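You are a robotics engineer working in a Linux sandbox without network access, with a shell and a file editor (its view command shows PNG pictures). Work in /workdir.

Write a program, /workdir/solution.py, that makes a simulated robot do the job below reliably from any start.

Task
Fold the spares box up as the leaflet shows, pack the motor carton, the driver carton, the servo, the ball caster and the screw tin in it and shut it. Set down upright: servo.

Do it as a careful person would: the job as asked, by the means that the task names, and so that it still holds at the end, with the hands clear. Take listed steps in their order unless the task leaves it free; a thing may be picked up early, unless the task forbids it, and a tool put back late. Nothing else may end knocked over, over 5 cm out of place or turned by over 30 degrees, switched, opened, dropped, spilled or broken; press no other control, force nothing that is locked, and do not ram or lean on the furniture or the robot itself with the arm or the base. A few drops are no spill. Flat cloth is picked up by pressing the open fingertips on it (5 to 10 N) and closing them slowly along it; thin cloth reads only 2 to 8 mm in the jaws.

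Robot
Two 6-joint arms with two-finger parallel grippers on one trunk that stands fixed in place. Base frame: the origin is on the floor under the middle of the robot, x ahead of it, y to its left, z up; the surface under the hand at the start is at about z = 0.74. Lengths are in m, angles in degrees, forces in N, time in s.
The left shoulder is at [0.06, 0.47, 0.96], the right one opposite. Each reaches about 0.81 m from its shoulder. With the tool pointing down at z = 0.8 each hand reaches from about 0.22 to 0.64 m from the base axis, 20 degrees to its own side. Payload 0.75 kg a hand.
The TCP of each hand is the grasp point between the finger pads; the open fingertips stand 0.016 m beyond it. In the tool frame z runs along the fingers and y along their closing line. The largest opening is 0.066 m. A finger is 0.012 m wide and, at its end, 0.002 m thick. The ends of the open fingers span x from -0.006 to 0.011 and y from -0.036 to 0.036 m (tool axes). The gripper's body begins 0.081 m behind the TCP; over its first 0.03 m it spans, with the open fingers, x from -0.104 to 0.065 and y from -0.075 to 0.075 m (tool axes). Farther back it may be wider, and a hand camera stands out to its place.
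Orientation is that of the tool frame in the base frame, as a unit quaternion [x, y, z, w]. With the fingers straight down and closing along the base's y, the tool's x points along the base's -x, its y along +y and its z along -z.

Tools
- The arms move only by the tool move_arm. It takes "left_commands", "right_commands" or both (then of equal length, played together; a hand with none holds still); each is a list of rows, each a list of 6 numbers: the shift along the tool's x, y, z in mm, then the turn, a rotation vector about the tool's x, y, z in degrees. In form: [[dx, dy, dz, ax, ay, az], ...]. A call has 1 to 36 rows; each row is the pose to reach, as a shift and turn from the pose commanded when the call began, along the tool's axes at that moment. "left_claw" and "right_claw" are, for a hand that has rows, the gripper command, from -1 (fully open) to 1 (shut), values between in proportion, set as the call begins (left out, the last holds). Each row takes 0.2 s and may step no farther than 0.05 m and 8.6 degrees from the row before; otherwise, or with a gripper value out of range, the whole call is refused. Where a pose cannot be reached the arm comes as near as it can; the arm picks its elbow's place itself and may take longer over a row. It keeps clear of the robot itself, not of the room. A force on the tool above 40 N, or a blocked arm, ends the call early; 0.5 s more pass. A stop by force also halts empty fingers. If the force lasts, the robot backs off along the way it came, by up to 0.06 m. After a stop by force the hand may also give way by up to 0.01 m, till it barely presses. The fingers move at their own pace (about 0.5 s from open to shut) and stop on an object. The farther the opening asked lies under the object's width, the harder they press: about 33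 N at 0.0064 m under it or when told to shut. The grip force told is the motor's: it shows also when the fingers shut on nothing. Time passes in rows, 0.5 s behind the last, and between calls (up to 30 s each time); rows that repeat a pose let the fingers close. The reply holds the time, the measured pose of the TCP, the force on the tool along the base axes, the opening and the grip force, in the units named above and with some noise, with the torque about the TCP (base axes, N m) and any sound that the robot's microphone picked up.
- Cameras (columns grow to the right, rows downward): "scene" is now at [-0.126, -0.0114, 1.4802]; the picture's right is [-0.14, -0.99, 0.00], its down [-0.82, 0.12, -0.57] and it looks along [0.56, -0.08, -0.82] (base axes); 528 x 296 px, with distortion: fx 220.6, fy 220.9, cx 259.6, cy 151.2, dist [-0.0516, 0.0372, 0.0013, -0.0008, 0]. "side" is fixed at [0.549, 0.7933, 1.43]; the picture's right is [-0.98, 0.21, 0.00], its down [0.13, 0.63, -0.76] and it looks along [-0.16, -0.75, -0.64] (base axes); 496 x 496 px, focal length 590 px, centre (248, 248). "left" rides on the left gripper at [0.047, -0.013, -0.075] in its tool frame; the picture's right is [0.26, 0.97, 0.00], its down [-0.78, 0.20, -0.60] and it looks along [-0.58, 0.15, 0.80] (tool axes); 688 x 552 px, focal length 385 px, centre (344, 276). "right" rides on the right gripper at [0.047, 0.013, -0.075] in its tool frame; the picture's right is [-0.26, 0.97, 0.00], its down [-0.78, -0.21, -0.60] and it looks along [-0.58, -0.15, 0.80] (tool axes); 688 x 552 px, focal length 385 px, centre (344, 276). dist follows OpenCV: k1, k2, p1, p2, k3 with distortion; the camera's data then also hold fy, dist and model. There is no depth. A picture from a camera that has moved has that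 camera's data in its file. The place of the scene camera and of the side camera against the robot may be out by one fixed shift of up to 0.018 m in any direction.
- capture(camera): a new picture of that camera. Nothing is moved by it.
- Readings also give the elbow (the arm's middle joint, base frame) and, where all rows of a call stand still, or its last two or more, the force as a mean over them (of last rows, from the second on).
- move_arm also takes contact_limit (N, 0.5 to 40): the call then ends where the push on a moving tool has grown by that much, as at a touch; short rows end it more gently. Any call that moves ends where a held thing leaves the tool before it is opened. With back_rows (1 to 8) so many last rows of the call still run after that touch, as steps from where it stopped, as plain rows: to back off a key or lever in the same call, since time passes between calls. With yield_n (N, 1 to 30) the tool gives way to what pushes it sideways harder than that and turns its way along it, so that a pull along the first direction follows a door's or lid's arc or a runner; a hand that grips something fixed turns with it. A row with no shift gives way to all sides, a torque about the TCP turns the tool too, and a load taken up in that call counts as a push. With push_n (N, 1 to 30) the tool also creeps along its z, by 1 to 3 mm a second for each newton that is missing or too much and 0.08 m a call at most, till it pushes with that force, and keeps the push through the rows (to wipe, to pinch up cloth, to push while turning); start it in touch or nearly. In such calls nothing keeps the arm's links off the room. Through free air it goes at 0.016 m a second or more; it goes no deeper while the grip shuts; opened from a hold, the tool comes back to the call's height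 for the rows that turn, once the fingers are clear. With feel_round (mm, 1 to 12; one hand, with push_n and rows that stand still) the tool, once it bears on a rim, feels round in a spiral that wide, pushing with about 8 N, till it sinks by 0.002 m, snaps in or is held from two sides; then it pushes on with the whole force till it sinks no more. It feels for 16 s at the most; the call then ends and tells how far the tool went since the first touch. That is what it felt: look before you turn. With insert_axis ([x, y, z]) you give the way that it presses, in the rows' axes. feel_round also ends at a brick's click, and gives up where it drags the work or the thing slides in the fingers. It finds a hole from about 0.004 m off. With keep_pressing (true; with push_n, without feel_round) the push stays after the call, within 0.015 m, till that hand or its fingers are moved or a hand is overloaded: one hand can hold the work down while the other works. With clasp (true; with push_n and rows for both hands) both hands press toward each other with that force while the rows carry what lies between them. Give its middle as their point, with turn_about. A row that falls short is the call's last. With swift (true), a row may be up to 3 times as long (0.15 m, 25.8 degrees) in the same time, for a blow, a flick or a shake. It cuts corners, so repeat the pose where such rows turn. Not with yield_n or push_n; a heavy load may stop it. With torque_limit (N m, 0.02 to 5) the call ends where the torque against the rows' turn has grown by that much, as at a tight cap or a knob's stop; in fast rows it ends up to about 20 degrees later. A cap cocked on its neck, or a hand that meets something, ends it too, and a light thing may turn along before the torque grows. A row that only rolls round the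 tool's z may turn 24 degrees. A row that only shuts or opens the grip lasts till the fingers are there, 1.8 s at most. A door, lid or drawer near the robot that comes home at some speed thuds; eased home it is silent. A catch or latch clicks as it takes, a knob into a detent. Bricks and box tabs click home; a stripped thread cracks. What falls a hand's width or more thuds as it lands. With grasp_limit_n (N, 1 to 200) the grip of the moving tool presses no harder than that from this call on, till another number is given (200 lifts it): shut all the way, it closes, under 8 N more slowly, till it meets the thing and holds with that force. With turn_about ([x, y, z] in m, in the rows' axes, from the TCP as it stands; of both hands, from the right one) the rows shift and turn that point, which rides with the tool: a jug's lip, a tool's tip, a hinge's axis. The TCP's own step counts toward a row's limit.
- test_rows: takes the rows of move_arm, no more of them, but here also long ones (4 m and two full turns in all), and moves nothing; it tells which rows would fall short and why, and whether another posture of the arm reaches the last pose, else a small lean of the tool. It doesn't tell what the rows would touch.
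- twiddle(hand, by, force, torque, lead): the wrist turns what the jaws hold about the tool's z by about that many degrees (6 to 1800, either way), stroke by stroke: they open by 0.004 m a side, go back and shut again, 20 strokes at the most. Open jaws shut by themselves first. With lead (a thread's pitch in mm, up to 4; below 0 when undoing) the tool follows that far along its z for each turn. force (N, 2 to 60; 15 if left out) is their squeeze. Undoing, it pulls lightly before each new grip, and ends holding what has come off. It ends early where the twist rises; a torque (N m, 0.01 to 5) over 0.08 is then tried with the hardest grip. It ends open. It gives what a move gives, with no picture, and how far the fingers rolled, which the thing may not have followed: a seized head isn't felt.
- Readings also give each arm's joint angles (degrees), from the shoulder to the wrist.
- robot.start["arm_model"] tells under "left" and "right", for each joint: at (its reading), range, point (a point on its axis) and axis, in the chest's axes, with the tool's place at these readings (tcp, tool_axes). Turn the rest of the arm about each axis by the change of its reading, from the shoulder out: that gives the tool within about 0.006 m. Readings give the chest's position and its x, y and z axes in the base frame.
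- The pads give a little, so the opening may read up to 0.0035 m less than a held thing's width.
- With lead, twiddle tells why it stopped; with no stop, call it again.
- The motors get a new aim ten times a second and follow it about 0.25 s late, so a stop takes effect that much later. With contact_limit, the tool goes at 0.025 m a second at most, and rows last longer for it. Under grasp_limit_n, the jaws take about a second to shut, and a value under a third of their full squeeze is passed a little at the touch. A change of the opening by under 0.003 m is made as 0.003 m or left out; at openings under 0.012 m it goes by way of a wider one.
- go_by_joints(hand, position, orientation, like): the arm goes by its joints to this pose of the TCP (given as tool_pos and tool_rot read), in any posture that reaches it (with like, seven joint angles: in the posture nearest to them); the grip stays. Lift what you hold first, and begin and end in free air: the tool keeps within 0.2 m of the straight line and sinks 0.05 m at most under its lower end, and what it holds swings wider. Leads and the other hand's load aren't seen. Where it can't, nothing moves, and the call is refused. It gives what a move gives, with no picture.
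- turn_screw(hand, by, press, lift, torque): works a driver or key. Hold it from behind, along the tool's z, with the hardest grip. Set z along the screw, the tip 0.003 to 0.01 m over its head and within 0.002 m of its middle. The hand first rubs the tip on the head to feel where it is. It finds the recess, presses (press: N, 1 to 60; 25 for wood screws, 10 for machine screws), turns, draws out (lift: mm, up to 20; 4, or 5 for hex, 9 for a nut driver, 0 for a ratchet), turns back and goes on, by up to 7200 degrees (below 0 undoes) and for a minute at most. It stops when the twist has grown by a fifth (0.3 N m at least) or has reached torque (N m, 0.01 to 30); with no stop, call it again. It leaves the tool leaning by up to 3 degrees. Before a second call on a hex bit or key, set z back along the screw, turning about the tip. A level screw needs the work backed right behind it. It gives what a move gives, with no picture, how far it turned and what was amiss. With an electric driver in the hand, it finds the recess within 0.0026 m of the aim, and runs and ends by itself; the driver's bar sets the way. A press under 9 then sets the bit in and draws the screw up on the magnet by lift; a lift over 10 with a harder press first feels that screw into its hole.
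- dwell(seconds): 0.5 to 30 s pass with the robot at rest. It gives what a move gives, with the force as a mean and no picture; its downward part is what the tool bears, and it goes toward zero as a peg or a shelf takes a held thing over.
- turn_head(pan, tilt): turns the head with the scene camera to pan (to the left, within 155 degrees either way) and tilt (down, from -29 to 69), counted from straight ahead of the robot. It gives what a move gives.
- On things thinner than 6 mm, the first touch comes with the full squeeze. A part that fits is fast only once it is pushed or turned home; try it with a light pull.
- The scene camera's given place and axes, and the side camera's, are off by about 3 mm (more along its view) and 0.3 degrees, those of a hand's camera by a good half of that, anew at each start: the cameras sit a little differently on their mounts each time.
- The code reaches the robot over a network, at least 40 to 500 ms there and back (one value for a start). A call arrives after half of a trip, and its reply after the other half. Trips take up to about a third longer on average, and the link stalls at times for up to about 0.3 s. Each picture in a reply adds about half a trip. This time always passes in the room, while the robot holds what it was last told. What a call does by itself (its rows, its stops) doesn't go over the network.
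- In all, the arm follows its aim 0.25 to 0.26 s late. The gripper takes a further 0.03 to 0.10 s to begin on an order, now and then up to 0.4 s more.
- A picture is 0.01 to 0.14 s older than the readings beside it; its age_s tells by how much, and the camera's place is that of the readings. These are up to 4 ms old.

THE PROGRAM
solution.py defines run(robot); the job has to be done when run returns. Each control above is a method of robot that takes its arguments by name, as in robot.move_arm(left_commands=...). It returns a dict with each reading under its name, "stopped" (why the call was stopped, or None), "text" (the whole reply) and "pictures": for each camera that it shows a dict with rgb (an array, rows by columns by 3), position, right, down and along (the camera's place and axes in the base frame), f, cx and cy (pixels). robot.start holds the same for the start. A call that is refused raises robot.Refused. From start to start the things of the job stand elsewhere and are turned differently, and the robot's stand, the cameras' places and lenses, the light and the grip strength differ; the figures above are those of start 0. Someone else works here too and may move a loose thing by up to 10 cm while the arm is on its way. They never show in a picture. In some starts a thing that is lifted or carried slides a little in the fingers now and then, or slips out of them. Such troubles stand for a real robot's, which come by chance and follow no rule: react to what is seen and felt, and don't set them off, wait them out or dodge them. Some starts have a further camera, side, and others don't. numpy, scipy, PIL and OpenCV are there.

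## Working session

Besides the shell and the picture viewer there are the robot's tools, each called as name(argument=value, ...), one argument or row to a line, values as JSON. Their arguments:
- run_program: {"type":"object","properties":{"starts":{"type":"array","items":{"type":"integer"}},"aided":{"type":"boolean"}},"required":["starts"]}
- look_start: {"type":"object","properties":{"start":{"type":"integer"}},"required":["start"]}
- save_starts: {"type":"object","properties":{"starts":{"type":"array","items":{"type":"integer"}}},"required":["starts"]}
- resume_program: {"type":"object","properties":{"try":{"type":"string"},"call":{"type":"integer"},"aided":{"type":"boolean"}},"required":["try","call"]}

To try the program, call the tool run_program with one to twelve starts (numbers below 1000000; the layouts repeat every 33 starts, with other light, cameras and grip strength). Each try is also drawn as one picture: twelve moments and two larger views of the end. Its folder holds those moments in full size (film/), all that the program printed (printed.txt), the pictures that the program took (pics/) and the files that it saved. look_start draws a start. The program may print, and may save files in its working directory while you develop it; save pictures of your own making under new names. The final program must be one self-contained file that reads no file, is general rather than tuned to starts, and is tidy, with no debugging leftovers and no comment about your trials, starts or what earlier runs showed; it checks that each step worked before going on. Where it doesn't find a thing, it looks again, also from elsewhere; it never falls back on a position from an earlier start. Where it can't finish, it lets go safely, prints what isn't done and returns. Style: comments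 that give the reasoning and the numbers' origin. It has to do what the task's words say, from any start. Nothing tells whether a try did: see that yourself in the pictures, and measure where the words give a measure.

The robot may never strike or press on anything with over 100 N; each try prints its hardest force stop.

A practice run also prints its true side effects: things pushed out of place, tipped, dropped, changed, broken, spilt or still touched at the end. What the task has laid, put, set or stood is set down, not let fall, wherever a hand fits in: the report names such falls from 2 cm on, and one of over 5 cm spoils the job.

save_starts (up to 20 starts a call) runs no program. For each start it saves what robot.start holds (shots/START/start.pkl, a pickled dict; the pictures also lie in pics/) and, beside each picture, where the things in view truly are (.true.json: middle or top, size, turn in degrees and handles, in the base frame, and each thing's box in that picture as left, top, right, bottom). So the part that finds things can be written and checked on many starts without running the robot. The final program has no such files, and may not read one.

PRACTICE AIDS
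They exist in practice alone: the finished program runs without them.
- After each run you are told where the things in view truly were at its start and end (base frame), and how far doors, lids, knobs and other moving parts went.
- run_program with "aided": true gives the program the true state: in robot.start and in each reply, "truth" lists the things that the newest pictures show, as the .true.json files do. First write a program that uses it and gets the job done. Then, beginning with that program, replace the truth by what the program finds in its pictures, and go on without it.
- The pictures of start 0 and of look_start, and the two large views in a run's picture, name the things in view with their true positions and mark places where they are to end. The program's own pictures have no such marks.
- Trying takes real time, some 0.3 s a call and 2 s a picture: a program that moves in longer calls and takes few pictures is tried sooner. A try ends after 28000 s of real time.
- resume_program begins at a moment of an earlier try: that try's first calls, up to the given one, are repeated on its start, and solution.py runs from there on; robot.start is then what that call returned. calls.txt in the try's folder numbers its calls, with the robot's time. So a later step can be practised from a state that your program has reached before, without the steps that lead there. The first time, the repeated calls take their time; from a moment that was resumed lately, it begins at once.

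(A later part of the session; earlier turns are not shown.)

```bash
cd /workdir; cat src/h_job.py
```

```text
# ---------------------------------------------------------------- the job

# Where the box lies for each step so that both arms can do it: x, y and turn, and how far its
# middle has to be from the table's near edge, for the table to bear what is pressed down.
PLACES = {("side", NEAR): (0.392, 0.16, 0, 0.135), ("side", FAR): (0.373, 0.17, 4, 0.1),
          ("ears", NEAR): (0.385, 0.17, -5, 0.1), ("ears", FAR): (0.352, 0.18, 4, 0.095),
          "front": (0.39, 0.08, 0, 0.105), "back": (0.38, 0.06, 0, 0.1), "flap": (0.38, 0.06, -6, 0.1),
          ("wing", NEAR): (0.38, 0.06, -20, 0.1), ("wing", FAR): (0.38, 0.06, 6, 0.1),
          "pack": (0.36, 0.0, 0, 0.075)}
# The front wall's creases: where they may lie, where they spring back to if the wall is let go
# unlocked, and where all the tray's creases are held once it is locked.
FRONT_RANGES = {"front": (0, 94), "rim": (0, 98), "inner": (0, 110)}
SPRUNG = {"front": 40, "rim": 56, "inner": 48}
TRAY = {"front": 90, "rim": 82, "inner": 97, **{n: 89 for s in (NEAR, FAR) for n in (("side", s), ("ear", s, FRONT))}}


class Job(Packer):
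    """The steps in the leaflet's order, each looked at and repeated till it has worked."""

    def __init__(self, robot):
        super().__init__(robot)
        self.firm = set()       # the creases that have been given their last, firm touch
        self.aside = 0.0        # how far the box has been slid aside from the place for packing
        self.lid_tried = False  # whether the lid has been lowered before

    def place(self, step):
        """Where the box lies for that step on this table."""
        x, y, yaw, inset = PLACES[step]
        out = max(0, self.edge + inset - x)
        # Farther out, the left arm only reaches round the ears if they are more before its shoulder.
        return x + out, y + 1.4 * out * (step[0] == "ears"), yaw

    def look(self, ranges, **how):
        """Once the tabs are in their slots, the tray's creases cannot move any more."""
        if self.locked:
            self.angles.update(TRAY)
        super().look({n: r for n, r in ranges.items() if not (self.locked and n in TRAY)}, **how)

    def saw(self, *creases, **how):
        """Look at creases that were worked on, each given as (name, expected, lowest, highest)."""
        self.angles.update({c[0]: c[1] for c in creases})
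        self.look({c[0]: c[2:] for c in creases}, **how)

    def swept(self, places):
        """How much the box would run into on its way through these poses."""
        things = ~self.plain & (GRID[..., 0] > self.edge + 0.015) | (self.ground > 0)
        shapes = [P for B in line(self.box, places, 0.02, 4 * DEG) for P in faces(B, self.angles)[::2]]
        return np.sum(things * grid_cover(shapes))

    def way_to(self, place):
        """Poses for dragging the blank. Under the fingertips it turns by only about 0.6 radians
        per metre that it slides, so it is led to and fro where the way is too short."""
        x, y, yaw = place
        start, left = self.box[:2, 3], wrap(yaw * DEG - rotvec(self.box)[2])
        ways = []
        for aside, stroke, count in product((0, -0.025), (0, 0.04, 0.08, 0.12), (1, 2, 3)):
            stops = np.array([start, (min(start[0], x) + aside, start[1]),
                              *[(x + aside, y + stroke), (x + aside, y)] * count, (x, y)])
            run = np.cumsum(np.linalg.norm(np.diff(stops, axis=0), axis=1))
            way = [on_table(*p, yaw - a) for p, a in zip(stops[1:], left * (1 - run / (run[-1] + 1e-9)) / DEG)]
            ways.append((self.swept(way) + 5 * max(abs(left) - 0.6 * run[-1], 0) / DEG + 20 * run[-1], way))
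        return min(ways, key=lambda w: w[0])[1]

    def bring(self, place, slack=1):
        """Slide the empty box to the place where the arms can do the next step.

        They have 8 mm, 12 mm and 3.5 degrees to spare, or `slack` times that; less is asked each time.
        """
        for ease in (1, 1, 1.3, 1.6, 2, 2.5):
            off = inv(on_table(*place)) @ self.box
            if np.all(abs(np.r_[off[:2, 3], rotvec(off)[2]]) < max(slack, ease) * np.array([0.008, 0.012, 3.5 * DEG])):
                return
            if not self.haul(place):
                self.drag(self.way_to(place))
            self.saw()
        raise GiveUp("the box does not slide to the place of work")

    # Each step below returns True if its aim is reached. If not, it does one piece of work
    # towards it and looks at the result.

    def clear_table(self):
        """Put the things aside that stand where the blank is folded."""
        self.find_all(THINGS)
        # The caster goes first, to get a spot on the brown table, where it shows best.
        todo = sorted(filter(self.in_the_way, self.things), key=lambda n: n != "ball caster")
        if todo:
            self.map_table()
        for name in todo:
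            if not self.inspect(name, self.things[name]) or not self.in_the_way(name) or self.park(name):
                break
        return not todo

    def raise_side(self, s):
        """First an ear comes up, then the wall by that ear; from 35 degrees on the jaws can take the wall."""
        side, ear, place = ("side", s), ("ear", s, REAR), self.place(("side", s))
        angle, bent = self.angles[side], self.angles[ear]
        if side in self.firm and angle > 70:
            return True
        if angle > 35:
            self.bring(place, 4)
            self.crease_side(s, place)
            self.firm.add(side)
            self.saw((side, 78, angle - 8, 96), (ear, bent, 0, 44), far=s == FAR)
        elif bent < 12 and angle < 12:
            self.bring(place)
            self.raise_ear(s)
            self.saw((ear, 20, 0, 36), far=s == FAR)
        else:
            self.bring(place, 2)
            self.saw((side, self.tip_side(s), angle - 4, 84), (ear, bent, 0, 44), far=s == FAR)

    def tuck_ears(self, s):
        """The right hand pins the flat front wall down, on its other side, while the left turns both ears."""
        todo = [e for e in (REAR, FRONT) if ("ear", s, e) not in self.firm]
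        if not todo:
            return True
        self.bring(self.place(("ears", s)))
        along = lean(20, -42) if s == NEAR else lean(0, -40)
        closing = turn(along, 30 * DEG * (s == NEAR)) @ np.cross(Z, along)
        self.pin("right", (72, -162) if s == NEAR else (-55, -158), along, closing)
        worked = []
        for e in todo:
            # A turned ear hardly shows, so only the jaws can tell that it has come along.
            ear = "ear", s, e
            if self.crease_ear(s, e):
                self.firm.add(ear)
            worked.append((ear, 80, 66, 96) if ear in self.firm else (ear, 35, 0, 96))
            self.angles[ear] = worked[-1][1]
        self.away("right")
        self.saw(*worked, (("side", s), 78, 60, 96))

    def fold_front(self):
        """Tip the front wall up, roll it over the ears, squeeze it thin and click its tabs in."""
        if self.locked:
            return True
        if self.angles["front"] < 9:
            self.bring(self.place(("ears", NEAR)))
            self.tip_front()
            self.saw(("front", 19, 0, 44))
            return False
        self.bring(self.place("front"))
        try:
            if self.angles["front"] < 80:
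                self.hold_side(self.place("front"))
                self.roll_front()
                self.angles.update(SPRUNG)
                squeezed = self.squeeze_front()
            else:
                squeezed = self.take_front("right", -20, 10)
            if squeezed:
                self.lock_tabs()
        finally:
            self.leave_front()
        self.grip("left", 0.024)
        self.look(FRONT_RANGES)

    def raise_back(self):
        """The lid has to stand off the table for the hand to get at its wings and its flap."""
        if self.angles["back"] + 0.75 * self.angles["lid"] > 29:
            return True
        self.bring(self.place("back"), 3)
        self.tip_back(self.place("back"))
        self.angles.update({("ear", s, REAR): 84 for s in (NEAR, FAR)})
        self.saw(("back", 37, 0, 64), ("lid", 0, -8, 24))

    def slide(self, place):
        """Slide the tray by its front wall; the right hand keeps hold of it."""
        self.away("left")
        self.take_front("right")
        self.carry("right", place)

    def let_go(self):
        self.grip("right", 0.03)
        self.away("right")

    def fold_wing(self, s):
        """A wing that stands at less than 76 degrees would land on the side wall."""
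        if self.angles["wing", s] > 76:
            return True
        self.slide(self.place(("wing", s)))
        held = self.crease_wing(s)
        self.let_go()
        self.saw((("wing", s), 87, 64 * held, 112))

    def fold_flap(self):
        if self.angles["flap"] > 40:
            return True
        self.slide(self.place("flap"))
        self.crease_flap()
        self.let_go()
        self.saw(("back", self.angles["back"], 10, 64))

    def pack(self):
        """See what is inside and what is still outside, and put in the next thing."""
        place = np.add(self.place("pack"), (0, self.aside, 0))
        gap, turned = apart(self.box, on_table(*place))
        if gap > 0.015 or turned > 6 * DEG:
            self.slide(place)
            self.let_go()
            self.saw()
            return False
        self.map_table()
        self.check_box(250)     # the shadows of what is packed look brown, too
        inside = self.view_of(apply(self.box, [0, 0, 0.01]), 0.27)
        todo = [name for name in THINGS if name not in self.packed or self.look_inside(name, inside) is None]
        if "servo" not in todo and self.toppled("servo"):
            self.packed.remove("servo")
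            return False
        missing = self.find_all(todo)
        # What the jaws had till its place may just be hard to see there, unless it shows outside.
        self.packed -= set(todo) - set(missing)
        if self.packed == set(THINGS):
            self.saw()
            return True
        lost = [name for name in missing if name not in self.packed]
        # What has slipped into the box is taken again and set down properly, before anything lands on it.
        for name in lost if self.aside else []:
            T = self.look_inside(name, inside)
            if T is not None:
                self.things[name] = T
                if not self.stow(name) and not self.toppled(name):
                    self.packed.add(name)
                return False
        for name in todo if self.aside or not lost else []:
            if name not in missing and (not self.inspect(name, self.things[name]) or self.stow(name)):
                return False
        # What is not to be found or taken may have fallen against the front wall, so the box gives way.
        self.aside = 0.04

    def close(self):
        """Lower the lid, tuck its flap in and press it home; then see that it stays down by itself."""
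        # Without its flap tucked in, the lid springs back to some 50 degrees at either crease.
        nearly = self.angles["back"] + self.angles["lid"] > 150
        if nearly and "lid" in self.firm and self.angles["back"] + self.angles["lid"] > 168:
            return True
        if nearly:
            self.come("right", self.on_lid(90), OPEN)
        else:
            # A lid that did not go down before has most likely caught on a side wall with a wing.
            for s in (NEAR, FAR) * self.lid_tried:
                self.angles["wing", s] = 75
                self.fold_wing(s)
            self.angles["flap"], self.lid_tried = 62, True
            self.slide(self.place("pack"))
            self.lift_lid()
            self.lower_lid()
            self.tuck_flap()
        self.firm.discard("lid")
        self.angles.update(back=90, lid=90, flap=90)
        home = self.press_home()
        if not nearly:
            self.follow("left", [shifted(self.arms["left"].now, self.box[:3, :3] @ (0, 0.02, 0.02))])
            self.away("left")
        if home:
            self.seat_rim()
            self.firm.add("lid")
        self.away("right")
        self.saw(("back", 90, 30, 94), ("lid", 90, 0, 94))

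    def steps(self):
        """What is to be done, the step that does it, and the creases that it works on."""
        for s, name in ((NEAR, "near"), (FAR, "far")):
            creases = {("side", s): (0, 96), ("ear", s, REAR): (0, 44)}
            yield f"raise the {name} side wall", partial(self.raise_side, s), creases
        for s, name in ((FAR, "far"), (NEAR, "near")):
            creases = {("ear", s, e): (0, 96) for e in (FRONT, REAR)}
            yield f"turn the {name} ears in", partial(self.tuck_ears, s), creases
        yield "roll the front wall over and lock it", self.fold_front, FRONT_RANGES
        yield "crease the back wall", self.raise_back, {"back": (0, 64), "lid": (-8, 24)}
        for s, name in ((NEAR, "near"), (FAR, "far")):
            yield f"crease the lid's {name} wing", partial(self.fold_wing, s), {("wing", s): (0, 112)}
        yield "crease the lid's flap", self.fold_flap, {"back": (0, 64), "lid": (-8, 24)}
        yield "pack the five things", self.pack, {}
        yield "shut the lid", self.close, {"back": (30, 94), "lid": (0, 94)}

    def withdraw(self):
        """Let go, without dropping a load from a height, and take both hands away."""
        arm = self.arms["right"]
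        if self.load and arm.width > self.shapes[self.load].width - 0.005:
            self.put_down()
        self.load = None
        for hand in HANDS:
            self.grip(hand, min(self.arms[hand].width + 0.02, OPEN), grasp_limit_n=FULL)
        for hand in HANDS:
            self.away(hand)

    def insist(self, step, doubts, tries):
        """Repeat a step till it has worked. After a mishap, let go and look at the `doubts` first."""
        upset = False
        for _ in range(tries):
            try:
                if upset:
                    self.withdraw()
                    self.look(doubts, close=False)
                    self.look(doubts)
                    upset = False
                if step():
                    return
            except Upset as mishap:
                print("beginning the step anew:", mishap)
                self.note("UPSET %s" % mishap)
                upset = True
        raise GiveUp("the step keeps going wrong")

    def do(self, step, doubts):
        """Someone may have put a thing in the way, so the table is looked over before each fold."""
        if step not in (self.pack, self.close):
            self.insist(self.clear_table, {}, 14)
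        self.insist(step, doubts, 20 if step == self.pack else 8)


def run(robot):
    """Do the steps in turn. If one cannot be done, say what is left, and let go in any case."""
    job = Job(robot)
    todo = list(job.steps())
    try:
        job.calibrate()
        while todo:
            job.do(*todo[0][1:])
            todo.pop(0)
    except (GiveUp, Upset, robot.Refused) as reason:
        print(f"Giving up: {reason}. Not done:", "; ".join(step[0] for step in todo))
    try:
        job.withdraw()
    except (Upset, robot.Refused) as reason:
        print("The hands could not be taken clear:", reason)
```

```bash
cd /workdir; cat src/g_items.py
```

```text
# ---------------------------------------------------------------- the things to pack

def block(length, width, low, high):
    """Corners of a cuboid (m) from its sizes (mm)."""
    return np.array(list(product((-length / 2, length / 2), (-width / 2, width / 2), (low, high)))) / 1000


def drum(length, width, low, high):
    """Likewise for an upright cylinder, which may be oval."""
    return np.array([(length / 2 * np.cos(a), width / 2 * np.sin(a), z)
                     for a in np.arange(0, 360, 20) * DEG for z in (low, high)]) / 1000


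# Colour; the turn after which it looks the same; whether the part that is gripped is round, and its
# width (m); the convex parts (long side along x); a white patch on top (x, height, diameter); and the
# score from which a close view is believed, which is above what shadows and the leads can reach.
Thing = namedtuple("Thing", "colour period round width parts patch least")
THINGS = {
    "screw tin": Thing("red", 1, True, 0.042, [drum(42, 42, 0, 20)], (0, 20, 23), 0.4),
    "ball caster": Thing("metal", 180, True, 0.025, [drum(46, 27, 0, 2), drum(25, 25, 0, 18)], None, 0.58),
    "motor carton": Thing("green", 180, False, 0.030, [block(70, 30, 0, 30)], None, 0.4),
    "driver carton": Thing("blue", 180, False, 0.042, [block(55, 42, 0, 18)], None, 0.4),
    "servo": Thing("black", 360, False, 0.020, [block(40, 20, 0, 26), block(54, 20, 18, 20)], (10.5, 31, 20), 0.4),
}
# Two of them can stay on a side after a slip; their tops then point along y. The caster's upright
# faces mirror the table, so that only the upper edges of its flange and of its cup show.
ON_SIDE = pose(turn(U, -90 * DEG), (0, -0.0155, 0.01))
LYING = {
    "servo": Thing("black", 360, False, 0.031, [apply(ON_SIDE, part) for part in THINGS["servo"].parts], None, 0.5),
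    "ball caster": Thing("metal", 360, False, 0.022,
                         [block(44, 3, 22, 26) - 0.0095 * V, block(18, 13, 22, 26) - 0.0015 * V], None, 0.62),
}
# Places in the box (mm). They leave room for the fingers between the columns and for the lid's flap
# in front. The rear ones are filled first, since the hand leans over the front ones.
SLOTS = {"screw tin": (-46, 40), "ball caster": (6, 42), "motor carton": (52, 10),
         "driver carton": (-46, -18), "servo": (6, -18)}
GRIP = 20               # N: enough against sliding, and gentle with the cartons


def marks(c, colour, pale):
    """+1 where the picture has that colour, -1 where it has the ground's, 0 where it cannot tell.

    The ground is the brown table, or `pale`: the grey bench or the box's floor.
    """
    # Tints against a neutral grey; the table has -0.25 and -0.47.
    green, blue, light = np.log(c[..., 1] / c[..., 0]) - 0.25, np.log(c[..., 2] / c[..., 0]) - 0.47, c[..., 1]
    kinds = {"green": np.minimum((green - 0.15) / 0.15, (green - blue - 0.03) / 0.06),
             "blue": np.minimum((blue - 0.25) / 0.15, (blue - green - 0.08) / 0.08),
             "red": (-green - 0.45) / 0.12}
    coloured = np.max(list(kinds.values()), 0) > 0
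    grey = ~coloured & (blue > -0.27) & (light > 0.5)
    # Metal, and the servo's shiny top, are told from pale ground by their brightness against it.
    # Where metal is dark, it differs from a shadow by its sharp reflections.
    known = np.float32(grey & pale) + 1e-4
    around = np.where(grey & pale, light, cv2.blur(light * known, (41, 41)) / cv2.blur(known, (41, 41)))
    level = np.log(light / (cv2.medianBlur(np.uint8(np.clip(around * 60, 1, 255)), 61) / 60))
    contrast = cv2.morphologyEx(np.log(around), cv2.MORPH_GRADIENT, np.ones((5, 5)))
    kinds["metal"] = np.where(grey & (~pale | (level > 0.13) | (contrast > 0.35)), 1, -1)
    sheen = np.minimum((1.05 - light) / 0.2, np.where(pale, (-0.45 - level) / 0.15, 1))
    kinds["black"] = np.maximum((0.4 - light) / 0.1, np.minimum(sheen, (blue + 0.32) / 0.08))
    kinds["white"] = np.minimum((light - 0.8) / 0.3, (blue + 0.37) / 0.1)
    mark = np.clip(kinds[colour], -1, 1)
    mark[coloured & (mark < 0 if colour in ("green", "blue", "red") else True) | (light < 0.03)] = 0
    return np.float32(mark)


def locate(view, thing, near, reach, seam, cell=0.001, allowed=None):
    """Slide the thing's outline over the picture, within reach of a pose: best score (to 1) and pose."""
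    # The picture is laid on the table's plane, with a margin of m cells for the largest outline.
    middle, m = np.r_[near[:2, 3], TABLE], int(0.085 / cell)
    s = np.arange(-m - int(reach / cell), m + int(reach / cell) + 1) * cell
    P = middle + np.stack(np.meshgrid(s, s, [0], indexing="ij"), -1)[:, :, 0]
    pale = (P[..., 1] < seam + 0.004) | (near[2, 3] > TABLE + 0.001)
    seen, white = (marks(view.colours(view.project(P)), c, pale) for c in (thing.colour, "white"))
    if thing is LYING["servo"]:     # one of its sides bears yellow lettering, up to 8 mm high
        seen = cv2.morphologyEx(seen, cv2.MORPH_CLOSE, np.ones((1 + 2 * int(0.004 / cell),) * 2))
    P = P[m:-m, m:-m]
    barred = 0 if allowed is None else ~lookup(allowed, P.reshape(-1, 3)).reshape(P.shape[:2])

    def shadow(T, parts):
        shape = np.zeros((2 * m + 1, 2 * m + 1), np.float32)
        for part in parts:
            Q = (cast(apply(T, part), view.camera[:3, 3]) - middle)[:, 1::-1] / cell + m
            cv2.fillConvexPoly(shape, cv2.convexHull(np.round(Q * 8).astype(np.int32)), 1, shift=3)
        return shape

    found = []
    for a in range(0, thing.period, 3 if cell < 0.002 else 10):
        T = pose(turn(UP, a * DEG), middle)
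        shape, score = shadow(T, thing.parts), -1.0 * barred
        ring = cv2.dilate(shape, np.ones((2 * int(0.0095 / cell) + 1,) * 2)) - shape
        if thing.patch:
            x, z, size = thing.patch
            patch, core = (shadow(T, [drum(d, d, z, z) + (x / 1000, 0, 0)])
                           for d in (size + 2500 * cell, size - 3000 * cell))
            shape *= 1 - patch
            score = score + (cv2.matchTemplate(white, core / core.sum(), cv2.TM_CCORR) - 1) / 5
        score = score + cv2.matchTemplate(seen, shape / shape.sum() - ring / ring.sum(), cv2.TM_CCORR) / 2
        at = np.unravel_index(score.argmax(), score.shape)
        found.append((score[at], pose(T[:3, :3], P[at])))
    return max(found, key=lambda f: f[0])


def footprint(thing, T, margin=0.0):
    """Points round the ground that the thing takes up at T."""
    size = np.ptp(np.vstack(thing.parts), axis=0) / 2 + margin
    if thing.round:
        return apply(T, drum(2000 * size[0], 2000 * size[0], 0, 0)[::2])
    return apply(T, np.array([(-1, -1), (0, -1), (1, -1), (1, 1), (0, 1), (-1, 1)]) @ np.diag(size)[:2])


def tall(thing):
    return np.vstack(thing.parts)[:, 2].max()


def long(thing):
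    return np.ptp(np.vstack(thing.parts)[:, 0])


def hold(thing, width, back, flip, aside):
    """Tool pose with the jaws along y round the thing, the hand leaning `back` along x and `aside`.

    The lower fingertip ends 7 mm over the table, which is more than the arm may be out.
    """
    R = turn(U, aside * DEG) @ tool_axes([np.sin(back * DEG), 0, -np.cos(back * DEG)], flip * V)
    low = 0.007 + 0.004 * np.sin(back * DEG) + (width / 2 + 0.01) * abs(np.sin(aside * DEG))
    middle = np.array([0, 0, max(0.6 * tall(thing), low + 0.004)])      # the pads cross the thing about there
    return pose(R, middle + R[:, 2] * (middle[2] - low) / -R[2, 2] - R @ TIP)


# The thing's pose once it is in the jaws, the tool's pose against it, its width between the pads,
# the opening that goes round it, and the hand's lean.
Grasp = namedtuple("Grasp", "cost start tool width opening lean")


class Packer(Folder):
    """Finds the loose things and moves them with the right hand.

    self.things holds their poses, and self.shapes their shapes as they stand or lie.
    """

    def __init__(self, robot):
        super().__init__(robot)
        self.things, self.shapes, self.packed = {}, dict(THINGS), set()

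    def toppled(self, name):
        """Whether it has to be stood up again. Only the servo must stand; the caster may lie."""
        return name == "servo" and self.shapes[name] is not THINGS[name]

    def outline(self, name, margin=0.0):
        return footprint(self.shapes[name], self.things[name], margin)

    def map_table(self):
        """See anew, with both arms out of the picture, where the table is bare."""
        for hand in HANDS:
            self.away(hand)
        self.survey(self.view("scene"))

    def without_box(self, view):
        """Black the box out: its shaded walls and bright floor would pass for servo or caster."""
        view.rgb[cv2.dilate(view.cover(faces(self.box, self.angles)), np.ones((3, 3))) > 0] = 0.01
        return view

    def vacant(self, name):
        """The cells where that thing could stand: within reach, and not taken by anything else."""
        taken = faces(self.box, self.angles) + [self.outline(n, 0.012) for n in self.things if n != name]
        near = np.linalg.norm(GRID - self.arms["right"].shoulder, axis=2) < 0.92
        return (near & (self.ground == 0) & (GRID[..., 0] > 0.24) & (GRID[..., 0] < 0.76)
                & (GRID[..., 1] > self.seam - 0.2) & (grid_cover(taken) == 0))

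    def view_of(self, target, distance):
        """The right hand's picture of a point, or None if it cannot get there."""
        T = self.viewpoint("right", target, distance)
        if T is not None:
            self.away("left")
            self.rise("right")
            self.travel("right", T)
            return self.view("right")
        return None

    def match(self, name, view, near, reach, allowed):
        """Best score and pose of the thing in a close view; notes whether it stands or lies."""
        self.shapes[name] = THINGS[name]
        best = locate(view, THINGS[name], near, reach, self.seam, allowed=allowed)
        if name in LYING and best[0] < 0.7:
            other = locate(view, LYING[name], near, reach, self.seam, allowed=allowed)
            self.note("  match %s %.2f lying %.2f" % (name, best[0], other[0]))
            if other[0] > max(best[0] + 0.1, LYING[name].least):
                self.shapes[name], best = LYING[name], other
        return best

    def inspect(self, name, near):
        """Measure a thing from close by; False if it is not there."""
        view = self.view_of(near[:3, 3] + UP * 0.01, 0.22)
        score, T = self.match(name, self.without_box(view), near, 0.04, self.vacant(name)) if view else (0, None)
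        self.note("inspect %s %.2f%s" % (name, score, " LYING" * (self.shapes[name] is not THINGS[name])))
        self.things.pop(name, None)
        if score > self.shapes[name].least:
            self.things[name] = T
        return name in self.things

    def find(self, name, view):
        """Find a thing in a wide view. There it is some ten pixels across, which is enough to
        confirm its place; a new place is only believed after a close look."""
        was, allowed = self.things.get(name), self.vacant(name)
        if was is not None and name not in self.packed:
            score, T = locate(view, self.shapes[name], was, 0.012, self.seam, 0.003, allowed)
            if score > 0.24 and apart(T, was)[0] < 0.009 or self.inspect(name, was):
                return True
        for _ in range(3):
            score, T = locate(view, THINGS[name], on_table(0.48, -0.12, 0), 0.3, self.seam, 0.003, allowed)
            self.note("find %s %.2f" % (name, score))
            if score < 0.2:
                break
            if self.inspect(name, T):
                return True
            allowed &= np.linalg.norm(GRID - T[:3, 3], axis=2) > 0.04
        return False

    def wide_views(self):
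        """The head's view, then the right hand's from high over the table, as long as they are asked for."""
        self.away("right")
        yield self.without_box(self.view("scene"))
        for x, y in ((0.58, -0.14), (0.38, -0.12), (0.55, 0.06), (0.5, -0.3)):
            view = self.view_of(np.array([x, y, TABLE]), 0.36)
            if view:
                yield self.without_box(view)

    def find_all(self, names):
        """Look with the head, then with the right hand from high above. Returns what is missing."""
        # Any grey spot looks a little like the caster, so it is sought where no other thing is.
        names = sorted(names, key=lambda n: n == "ball caster")
        missing = [name for name, views in zip(names, tee(self.wide_views(), len(names)))
                   if not any(self.find(name, view) for view in views)]
        self.away("right")
        return missing

    def look_inside(self, name, view):
        """The thing's pose on the box's floor, or None. Less is asked of it where it is expected."""
        P = apply(inv(self.box), GRID)
        others = [footprint(THINGS[n], self.slot(n), 0.004) for n in self.packed - {name}]
        floor = (abs(P[..., 0]) < 0.08) & (abs(P[..., 1]) < 0.064) & (grid_cover(others) == 0)
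        near, reach, least = (self.slot(name), 0.015, 0.25) if name in self.packed else (self.slot(), 0.08, 0.35)
        score, T = self.match(name, view, near, reach, floor)
        self.note("in box %s %.2f %s %s%s" % (name, score, name in self.packed, ((inv(self.slot(name)) @ T)[:2, 3] * 1000).round(), " LYING" * (self.shapes[name] is not THINGS[name])))
        return shifted(T, UP * CARD / 1000) if score > least else None

    def put_down(self):
        """Lower the load straight down, till it is on the table or touches something."""
        arm = self.arms["right"]
        self.follow("right", [shifted(arm.now, UP * (TABLE + 0.008 - apply(arm.now, TIP)[2]))], contact_limit=15)

    def clutter(self, but):
        """Heights of all that the fingers have to keep clear of when they take that thing."""
        heights = 0.02 * (~self.plain & (GRID[..., 1] < self.seam - 0.02))
        heights[grid_cover([self.outline(but, 0.03)]) > 0] = 0
        inside = self.things[but][2, 3] > TABLE + 0.001
        # The margin beside the leaflet is for fast moves; a thing may stand within it.
        leaflet = cv2.erode(self.ground, np.ones((1, 7)))
        others = [grid_cover([self.outline(n, 0.006)]) * (tall(self.shapes[n]) + 0.006)
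                  for n in self.things if n != but]
        return np.maximum.reduce([heights, leaflet, self.box_heights(1 if inside else 4), *others])

    def handy(self, T):
        """Whether the right hand can come down to T with its body clear of the table."""
        return (hand_points(T)[-len(HULL):, 2].min() > TABLE + 0.015
                and all(self.reaches("right", shifted(T, UP * z)) for z in (0, 0.06)))

    def grasps(self, name, square):
        """Ways to take the thing: `square` across its middle, or else in any way that will hold."""
        thing, heights, found = self.shapes[name], self.clutter(name), []
        askew = [(0, 0)] if square or thing.round else list(product(range(-45, 46, 15), (0, 0.014)))
        out = unit((self.things[name][:3, 3] - self.arms["right"].shoulder) * (1, 1, 0))
        for spin, (skew, off) in product(range(0, 360, 30 if thing.round else 180 if square else 90), askew):
            endwise = bool(spin % 180) and not thing.round
            width, side = (long(thing), thing.width) if endwise else (thing.width, long(thing))
            slope = abs(np.tan(skew * DEG))
            least = (width + 0.01) / np.cos(skew * DEG) + 0.012 * slope       # the pads are 0.012 m wide
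            facing = self.things[name] @ pose(turn(UP, spin * DEG))
            jaws = facing @ pose(turn(UP, skew * DEG), -off * U)
            # A pad that meets a corner would flip the thing away.
            if least > OPEN + 0.003 or off + slope * width / 2 > side / 2 - 0.008 or jaws[:3, 0] @ out < -0.3:
                continue
            # The closing jaws turn the thing square to them; a round one is taken to face the hand.
            start = jaws @ pose(turn(UP, -DEG * (spin if self.toppled(name) else 90 * endwise)), off * U)
            for back, flip, aside in product(range(0, 57, 8), (1, -1), (0,) if square else (0, -8, 8, -15, 15)):
                G = hold(thing, width, back, flip, aside)
                upper = max(apply(G, fingertip(k, width))[2] for k in (-1, 1))
                # Where room is short, the jaws are opened no more than need be.
                for opening in np.minimum([least + 0.008, least], OPEN):
                    short = max(0, -self.room(jaws @ G, heights, opening))
                    if not short:
                        break
                if upper < tall(thing) - 0.005 and short < 0.012 and self.handy(jaws @ G):
                    # The plainest grasp is the cheapest: upright, square, in the middle and with room.
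                    cost = (0.3 * back + 1.5 * abs(skew) + 3 * abs(aside) + 20 * endwise + 1000 * off
                            + 4000 * short + 8 * (opening == least))
                    found.append(Grasp(cost, start, inv(start) @ jaws @ G, width, opening, back))
        return found

    def passable(self, poses, heights):
        """Whether the right hand can go through these poses, in one posture and with room to spare."""
        joints = np.array([self.arms["right"].posture(T) for T in poses])
        return (abs(np.diff(joints, axis=0)).max() < 30 * DEG and all(self.room(T, heights, 0.04) > 0 for T in poses)
                and all(self.reaches("right", T) for T in poses))

    def route(self, name, start, goal, G):
        """Poses of the thing on a low way to the goal, so that it would not fall far; or None."""
        heights, short = self.heights(), wrap(rotvec(inv(start) @ goal)[2])
        for via, spin in product((None, (0.46, -0.17), (0.52, -0.26)), (short, short - 2 * np.pi * np.sign(short))):
            stops = np.array([start[:2, 3], via or start[:2, 3], goal[:2, 3]])
            run = np.r_[0, np.cumsum(np.linalg.norm(np.diff(stops, axis=0), axis=1) + 1e-6)]
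            way = [pose(turn(UP, s * spin) @ start[:3, :3], [*(np.interp(s * run[-1], run, c) for c in stops.T), TABLE])
                   for s in np.linspace(0, 1, 2 + int(max(run[-1] / 0.025, abs(spin) / (7 * DEG))))]
            lift = np.array([lookup(heights, footprint(self.shapes[name], T)).max() for T in way])
            # It may pass over the box's walls (0.048 m), but over nothing higher.
            if lift[2:-1].max(initial=0) > 0.07:
                continue
            lift = np.minimum(np.maximum.reduce([lift, np.r_[lift[1:], 0], np.r_[0, lift[:-1]]]), 0.048) + 0.01
            way = [shifted(T, UP * z) for T, z in zip(way, lift)]
            if self.passable([T @ G for T in way], heights):
                return [start, *way, goal]
        return None

    def plan(self, name, grasps, goals, heights=None):
        """The best grasp and way to one of the goals (cost, pose), with room among the `heights`; or None."""
        options = sorted(product(grasps, goals),
                         key=lambda o: o[0].cost + o[1][0] + 3 * abs(rotvec(inv(o[0].start) @ o[1][1])[2]))
        fitting = ((grasp, goal) for grasp, (_, goal) in options[:1500]
                   if (heights is None or self.room(goal @ grasp.tool, heights, grasp.width + 0.012) > 0)
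                   and self.handy(goal @ grasp.tool))
        for grasp, goal in islice(fitting, 40):
            way = self.route(name, grasp.start, goal, grasp.tool)
            if way:
                return grasp, way
        return None

    def righting(self, T, heights):
        """The grasp and way that stand the servo up on the spot if it lies at T; or None.

        It is taken by its ends, with the hand leaning over its top. The table leaves the hand
        room for 68 degrees, and from there the thing rocks onto its foot: its weight is over
        that from 55 degrees on.
        """
        thing, start = THINGS["servo"], T @ ON_SIDE
        on_edge = about(np.eye(4), V * thing.width / 2, U, 68 - 90)
        for tilt, flip in ((55, 1), (48, 1), (61, -1), (67, -1)):
            R = tool_axes([0, np.sin(tilt * DEG), -np.cos(tilt * DEG)], flip * U)
            # The pads cross its flange and end 7.5 mm over the table.
            G = pose(R, (0, -0.002, 0.7 * tall(thing)) + R[:, 2] * (thing.width / 2 - 0.0055) / R[1, 2] - R @ TIP)
            if self.room(start @ G, heights) < 0 or not self.handy(start @ G):
                continue
            for spin in (0, 30, -30, 60, -60, 120, -120, 160, -160):
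                poses = [T @ pose(turn(UP, s * spin * DEG), UP * 0.025) @ blend(ON_SIDE, on_edge, s)
                         for s in np.linspace(0, 1, 12 + abs(spin) // 10)]
                goal = shifted(poses[-1], -UP * 0.025)
                if (self.room(goal @ G, heights) > 0 and self.handy(goal @ G)
                        and self.passable([W @ G for W in poses], heights)):
                    return Grasp(0, start, G, long(thing), OPEN, tilt), [start, *poses, goal]
        return None

    def shift(self, name, grasp, way):
        """Take the thing, after a last look from just above it, and carry it along the way."""
        hand, arm, G = "right", self.arms["right"], grasp.tool
        T = grasp.start @ G
        self.rise(hand)
        self.travel(hand, self.above(T, least=0.06))
        self.follow(hand, [shifted(T, UP * 0.035)], width=grasp.opening, free=True, grasp_limit_n=FULL)
        score, seen = locate(self.view(hand, grasp.opening), self.shapes[name], self.things[name], 0.02, self.seam)
        self.note("before %s %.2f %.1f" % (name, score, 1000 * apart(seen, self.things[name])[0]))
        if score < 0.2 or score > 0.65 and apart(seen, self.things[name])[0] > 0.008:
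            raise Upset(f"the {name} has been moved")
        self.follow(hand, [T], step=0.01)
        if not self.settle(hand, T, 0.002, 2) and apply(arm.now, TIP)[2] > apply(T, TIP)[2] + 0.008:
            raise Upset(f"the fingers do not get down beside the {name}")
        self.grip(hand, 0, rows=6, grasp_limit_n=GRIP)
        self.note("got", hand)
        if not grasp.width - 0.006 < arm.width < grasp.opening - 0.004:
            raise Upset(f"the {name} is not between the fingers")
        self.load, held = name, min(arm.width, grasp.width)
        self.follow(hand, [W @ G for W in way[1:-1]], step=0.02, hold=0, relax=False)
        self.note("over", hand)
        if arm.width < held - 0.012:
            raise Upset(f"the {name} has slipped")
        self.follow(hand, [shifted(way[-1] @ G, UP * 0.012)], step=0.015, hold=0, relax=False, onward=True)
        self.follow(hand, [way[-1] @ G], step=0.004, onward=True)
        self.settle(hand, way[-1] @ G, 0.003, 1)
        self.note("put", hand)
        self.load, self.things[name] = None, way[-1]
        self.grip(hand, min(max(arm.width, grasp.width) + 0.009, OPEN), grasp_limit_n=FULL)
        self.rise(hand)

    def at_work(self, P, margin=0.0):
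        """Which points lie where the blank and the hands that fold it will sweep the table."""
        return (P[..., 0] < max(0.535, self.edge + 0.28) + margin) & (P[..., 1] > -0.112 - margin)

    def in_the_way(self, name):
        return self.at_work(self.outline(name)).any()

    def free_spots(self, name):
        """Bare places aside from the work, as (cost, pose)."""
        x, y, _ = np.moveaxis(GRID, 2, 0)
        own = (grid_cover([self.outline(name, 0.025)]) > 0) & (y > self.seam)
        others = grid_cover([self.outline(n) for n in self.things if n != name])
        free = (self.plain | own) & (self.heights(0) == 0) & (others == 0)
        clear = cv2.distanceTransform(np.uint8(free), cv2.DIST_L2, 5) * CELL
        clear[self.at_work(GRID, 0.016)] = 0
        dx, dy, _ = np.moveaxis(GRID - self.arms["right"].shoulder, 2, 0)
        out, bearing = np.hypot(dx, dy), np.arctan2(dy, dx) / DEG
        # Best is a short way, to where the arm is not stretched, on the brown table.
        base = (40 * np.linalg.norm(GRID - self.things[name][:3, 3], axis=2) + 150 * np.clip(out - 0.58, 0, 1)
                + (y < self.seam + 0.02) * (32 if name == "ball caster" else 8))
        base[(y > -0.03) | (out > 0.7) | (out < 0.33)] = np.inf
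        spots = []
        for yaw in range(-22, 90, 22):
            shape = footprint(self.shapes[name], on_table(*GRID[12, 12, :2], yaw))
            space = cv2.erode(clear, grid_cover([shape])[:25, :25])
            # A hand that leans far back can hardly turn the thing from facing the shoulder.
            cost = base + 1500 * np.clip(0.024 - space, 0, 1) + abs(yaw - bearing) * (0.1 + 0.6 * (out > 0.58))
            cost[space < 0.006] = np.inf
            for _ in range(15):
                at = np.unravel_index(cost.argmin(), cost.shape)
                if np.isfinite(cost[at]):
                    spots.append((cost[at], on_table(x[at], y[at], yaw)))
                cost[np.hypot(x - x[at], y - y[at]) < 0.03] = np.inf
        return spots

    def park(self, name):
        """Put the thing on a free spot. If no square grasp is in reach, a slanting one will do."""
        spots, heights = self.free_spots(name), self.clutter(name)
        if self.toppled(name):
            # Best is a spot where it can be stood up, which is with its top away from the box.
            turned = ((cost, T @ pose(turn(UP, np.pi))) for cost, T in sorted(spots, key=lambda s: s[0]))
            good = list(islice((s for s in turned if self.righting(s[1], heights)), 8))
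            spots = good + [(cost + 100, T @ pose(turn(UP, a * DEG))) for cost, T in good for a in (90, -90)] or spots
        for square in (True, False):
            plan = self.plan(name, self.grasps(name, square), spots, heights)
            if plan:
                self.shift(name, *plan)
                return True
        return False

    def slot(self, name=None):
        """That thing's place in the box, or else the middle of the box's floor."""
        return self.box @ pose(turn(UP, 90 * DEG), np.r_[SLOTS.get(name, (0, 0)), CARD] / 1000)

    def stow(self, name):
        """Put the thing in its place in the box, or at least more handily; False if it cannot be moved."""
        if self.toppled(name):
            plan = self.righting(self.things[name], self.clutter(name))
        else:
            # The hand leans over the front wall, which leaves less room at the front places.
            most = min(25 + 0.35 * (SLOTS[name][1] + 18), 40)
            plan = self.plan(name, [g for g in self.grasps(name, True) if g.lean <= most], [(0, self.slot(name))])
        if not plan:
            return self.park(name)
        spot = self.things[name]
        self.shift(name, *plan)
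        if self.toppled(name):
            self.shapes[name], self.things[name] = THINGS[name], spot
        else:
            self.packed.add(name)
        return True
```

```bash
cd /workdir; cat v/brief.sh; wc -l runs/074_start1013/log.txt; grep -n "" runs/074_start1013/log.txt | tail -70 | cut -c1-260
```

```text
# brief.sh RUN [from] [to]
awk -v a=${2:-0} -v b=${3:-99999} '$1>=a && $1<=b' /workdir/runs/$1/log.txt | grep -v "^[0-9]*   press\|in box.*False\|^[0-9]* \(down\|shut\|pinched\|held\|ear clamp\|ear over\|third\|half\|narrow\)" | sed -e 's/rim=90\/[0-9]* inner=90\/[0-9]* //' | cut -c1-${W:-150}
214 runs/074_start1013/log.txt
145:731 inspect driver carton 0.86 (0.356 0.003 0) 
146:735 before driver carton 0.84 1.0 (0.356 0.003 0) 
147:738 got (0.356 0.003 0) tip[75, -154, 8] F[-4, -3, 0] w41.2 
148:739 over (0.356 0.003 0) tip[-45, -18, 65] F[-9, -18, 0] w41.2 
149:742 put (0.356 0.003 0) tip[-44, -16, 15] F[-5, -11, 2] w41.2 
150:747 bare 77 (0.356 0.003 0) 
151:750 in box screw tin 0.51 True [ 3. -0.] (0.356 0.003 0) 
152:750   match ball caster 0.54 lying 0.50 (0.356 0.003 0) 
153:750 in box ball caster 0.54 True [-2.  3.] (0.356 0.003 0) 
154:750 in box motor carton 0.84 True [ 3. -3.] (0.356 0.003 0) 
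155:750 in box driver carton 0.83 True [ 3. -2.] (0.356 0.003 0) 
156:755 inspect servo 0.79 (0.356 0.003 0) 
157:759 before servo 0.85 1.0 (0.356 0.003 0) 
158:762 got (0.356 0.003 0) tip[233, -125, 7] F[5, 4, 0] w19.0 
159:763 over (0.356 0.003 0) tip[3, -17, 62] F[12, 15, -7] w19.0 
160:766 put (0.356 0.003 0) tip[7, -14, 15] F[-4, -6, 2] w19.0 
161:772 bare 72 (0.356 0.003 0) 
162:775 in box screw tin 0.52 True [ 3. -0.] (0.356 0.003 0) 
163:775   match ball caster 0.49 lying 0.46 (0.356 0.003 0) 
164:775 in box ball caster 0.49 True [0. 3.] (0.356 0.003 0) 
165:775 in box motor carton 0.81 True [ 3. -3.] (0.356 0.003 0) 
166:775 in box driver carton 0.84 True [ 3. -2.] (0.356 0.003 0) 
167:775   match servo 0.60 lying 0.43 (0.356 0.003 0) 
168:775 in box servo 0.60 True [ 2. -2.] (0.356 0.003 0) 
169:780 look err(1.5 -2.8 0.7) rim=82/79 inner=97/100 back=34/36 lid=2/-0 (0.359 -0.002 0)
170:780 MARK 9 pack the five things t1838
171:790 up (0.355 0.001 0) tip[1, 62, 130] F[-1, 1, 1] w0.0 inner=101 lid=10
172:796 stop (0.356 0.003 1) tip[0, -82, 24] F[-2, -2, -1] w60.5 inner=100 lid=12
173:799   press [-0. -2. -2.] [ 2.  3. -2.] (0.356 0.003 0) tip[2, 59, 54] F[1, 6, -5] w59.6 lid=59 nBE=90 back=91 fBE=90
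174:800   press [-1. -2. -1.] [ 1.  0. -0.] (0.356 0.003 0) tip[1, 56, 55] F[-1, 6, -5] w59.6 lid=61
175:800 lid 60 (0.356 0.003 0) tip[1, 56, 55] F[-1, 6, -5] w59.6 
176:802 taken (0.356 0.000 0) tip[0, -49, 95] F[-4, -6, -1] w47.6 lid=64
177:804 backing (0.357 -0.002 0) tip[1, 63, 63] F[0, -1, -2] w59.6 flap=65
178:805   press [ 0.  1. -1.] [ 0. -3. -3.] (0.357 -0.002 0) tip[0, -49, 83] F[12, 17, -2] w47.6 flap=68 lid=72 back=88
179:806   press [ 0.  1. -2.] [1. 0. 3.] (0.357 -0.001 0) tip[1, -40, 86] F[-12, -18, 1] w47.6 flap=82 lid=73 nBE=89 back=84 fBE=89
180:807   press [ 0.  2. -3.] [ 1. -2. -0.] (0.357 -0.001 0) tip[1, -38, 82] F[-12, -20, 1] w47.9 flap=90
181:808   press [ 0.  3. -3.] [ 2. -2.  0.] (0.357 0.000 0) tip[2, -36, 82] F[-12, -21, 2] w47.9 flap=94
182:810   press [-0.  2. -1.] [ 1. -1. -3.] (0.357 0.000 0) tip[1, -37, 73] F[14, 15, -2] w47.9 flap=98 lid=77
183:811   press [-1.  2. -1.] [ 1. -1. -1.] (0.357 0.001 0) tip[1, -37, 69] F[13, 13, -3] w47.9 flap=97 lid=79 back=86
184:812   press [-1.  2. -0.] [-0. -0. -1.] (0.357 0.001 0) tip[0, -38, 63] F[12, 13, -3] w47.9 flap=99 lid=82
185:813   press [-1.  2.  0.] [-0. -1. -1.] (0.356 0.001 0) tip[0, -39, 59] F[13, 12, -4] w47.9 lid=83
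186:814   press [-1.  1.  1.] [ 0.  1. -0.] (0.356 0.001 0) tip[0, -38, 59] F[-3, -9, -7] w47.9 flap=101
187:815 entered (0.357 0.002 0) tip[0, -38, 59] F[-3, -9, -7] w47.9 
188:817   press [ 0. -1. -4.] [-2.  4.  2.] (0.357 -0.004 1) tip[-2, -51, 67] F[11, 18, 0] w66.1 flap=88 lid=80
189:818   press [  2.   2. -11.] [-1.  3. 12.] (0.357 -0.005 1) tip[-1, -51, 67] F[-6, -4, 19] w66.1 
190:819   press [  3.   3. -13.] [ 2.  6. 19.] (0.359 -0.003 0) tip[2, -49, 66] F[-6, -4, 31] w65.5 
191:820   press [  3.   3. -13.] [ 4.  8. 22.] (0.361 -0.001 0) tip[4, -47, 66] F[-4, -2, 34] w65.5 inner=98 rim=82
192:821   press [  2.   3. -14.] [ 4.  8. 21.] (0.361 -0.001 0) tip[4, -47, 65] F[-2, -3, 35] w65.5 inner=96 rim=83
193:821 home (0.361 -0.001 0) tip[4, -47, 65] F[-2, -3, 35] w65.5 
194:830 look err(-1.6 -2.2 1.6) back=45/48 lid=47/45 flap=90/61 (0.360 -0.008 1)
195:843 wing clamp (0.379 0.063 -20) tip[-94, 80, 140] F[2, -3, 0] w2.0 nW=75 flap=61 lid=44 nBE=86 back=48 fBE=86
196:844 wing over (0.377 0.064 -19) tip[-64, 91, 141] F[8, -8, 3] w2.0 nW=147 flap=-15
197:855 look err(-0.4 -1.8 0.6) flap=90/1 nW=87/88 (0.379 0.059 -20)
198:863 UPSET the left arm cannot reach [0.466 0.146 0.898] (0.379 0.062 6) inner=97 nW=88 flap=3 lid=46 back=44
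199:869 things screw[-47,36,13] ball [4,40,14] motor[51,7,18] drive[-45,-21,12] servo[6,-18,18]
200:870 look err(1.8 -3.4 1.3) back=36/41 lid=46/44 flap=90/3 fW=75/88 (0.384 0.057 7)
201:874 look err(-1.1 -6.7 0.2) back=88/41 lid=83/44 flap=90/3 fW=75/88 (0.380 0.053 6)
202:879   press [-0. -1. -0.] [-3. -1. -6.] (0.379 0.062 6) tip[-3, -55, 59] F[2, 3, 4] w66.1 lid=44 back=41
203:880   press [-1. -1.  1.] [ 1. -2. -4.] (0.379 0.062 6) tip[1, -57, 50] F[1, 3, 4] w66.1 
204:881   press [-0. -1.  0.] [-1.  1.  2.] (0.379 0.062 6) tip[-1, -54, 49] F[8, 12, 2] w66.1 
205:882   press [-1. -1.  1.] [ 1. -1. -2.] (0.379 0.062 6) tip[1, -56, 42] F[3, 4, 4] w66.1 
206:883   press [ 0. -0.  1.] [-3. -1. -2.] (0.379 0.062 6) tip[-3, -55, 42] F[16, 21, -4] w66.1 
207:883 home (0.379 0.062 6) tip[-3, -55, 42] F[16, 21, -4] w66.1 
208:888 seated (0.379 0.062 6) tip[-1, -71, 46] F[-1, -4, 16] w66.1 inner=96
209:894 look err(7.9 -11.0 -0.3) back=90/41 lid=90/44 flap=90/3 fW=75/88 (0.389 0.049 5)
210:894 MARK 10 shut the lid t2129
211:897 things screw[-46,37,13] ball [5,41,14] motor[52,8,18] drive[-44,-20,12] servo[7,-18,18]
212:899 end (0.378 0.061 6) 
213:899 {'inner': 96, 'rim': 83, 'fFE': 90, 'nFE': 90, 'nW': 88, 'flap': 3, 'lid': 44, 'nBE': 85, 'back': 41, 'nS': 89, 'fBE': 85, 'fW': 88, 'fS': 89, 'front': 89}
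214:899 END t2136 cpu75
```

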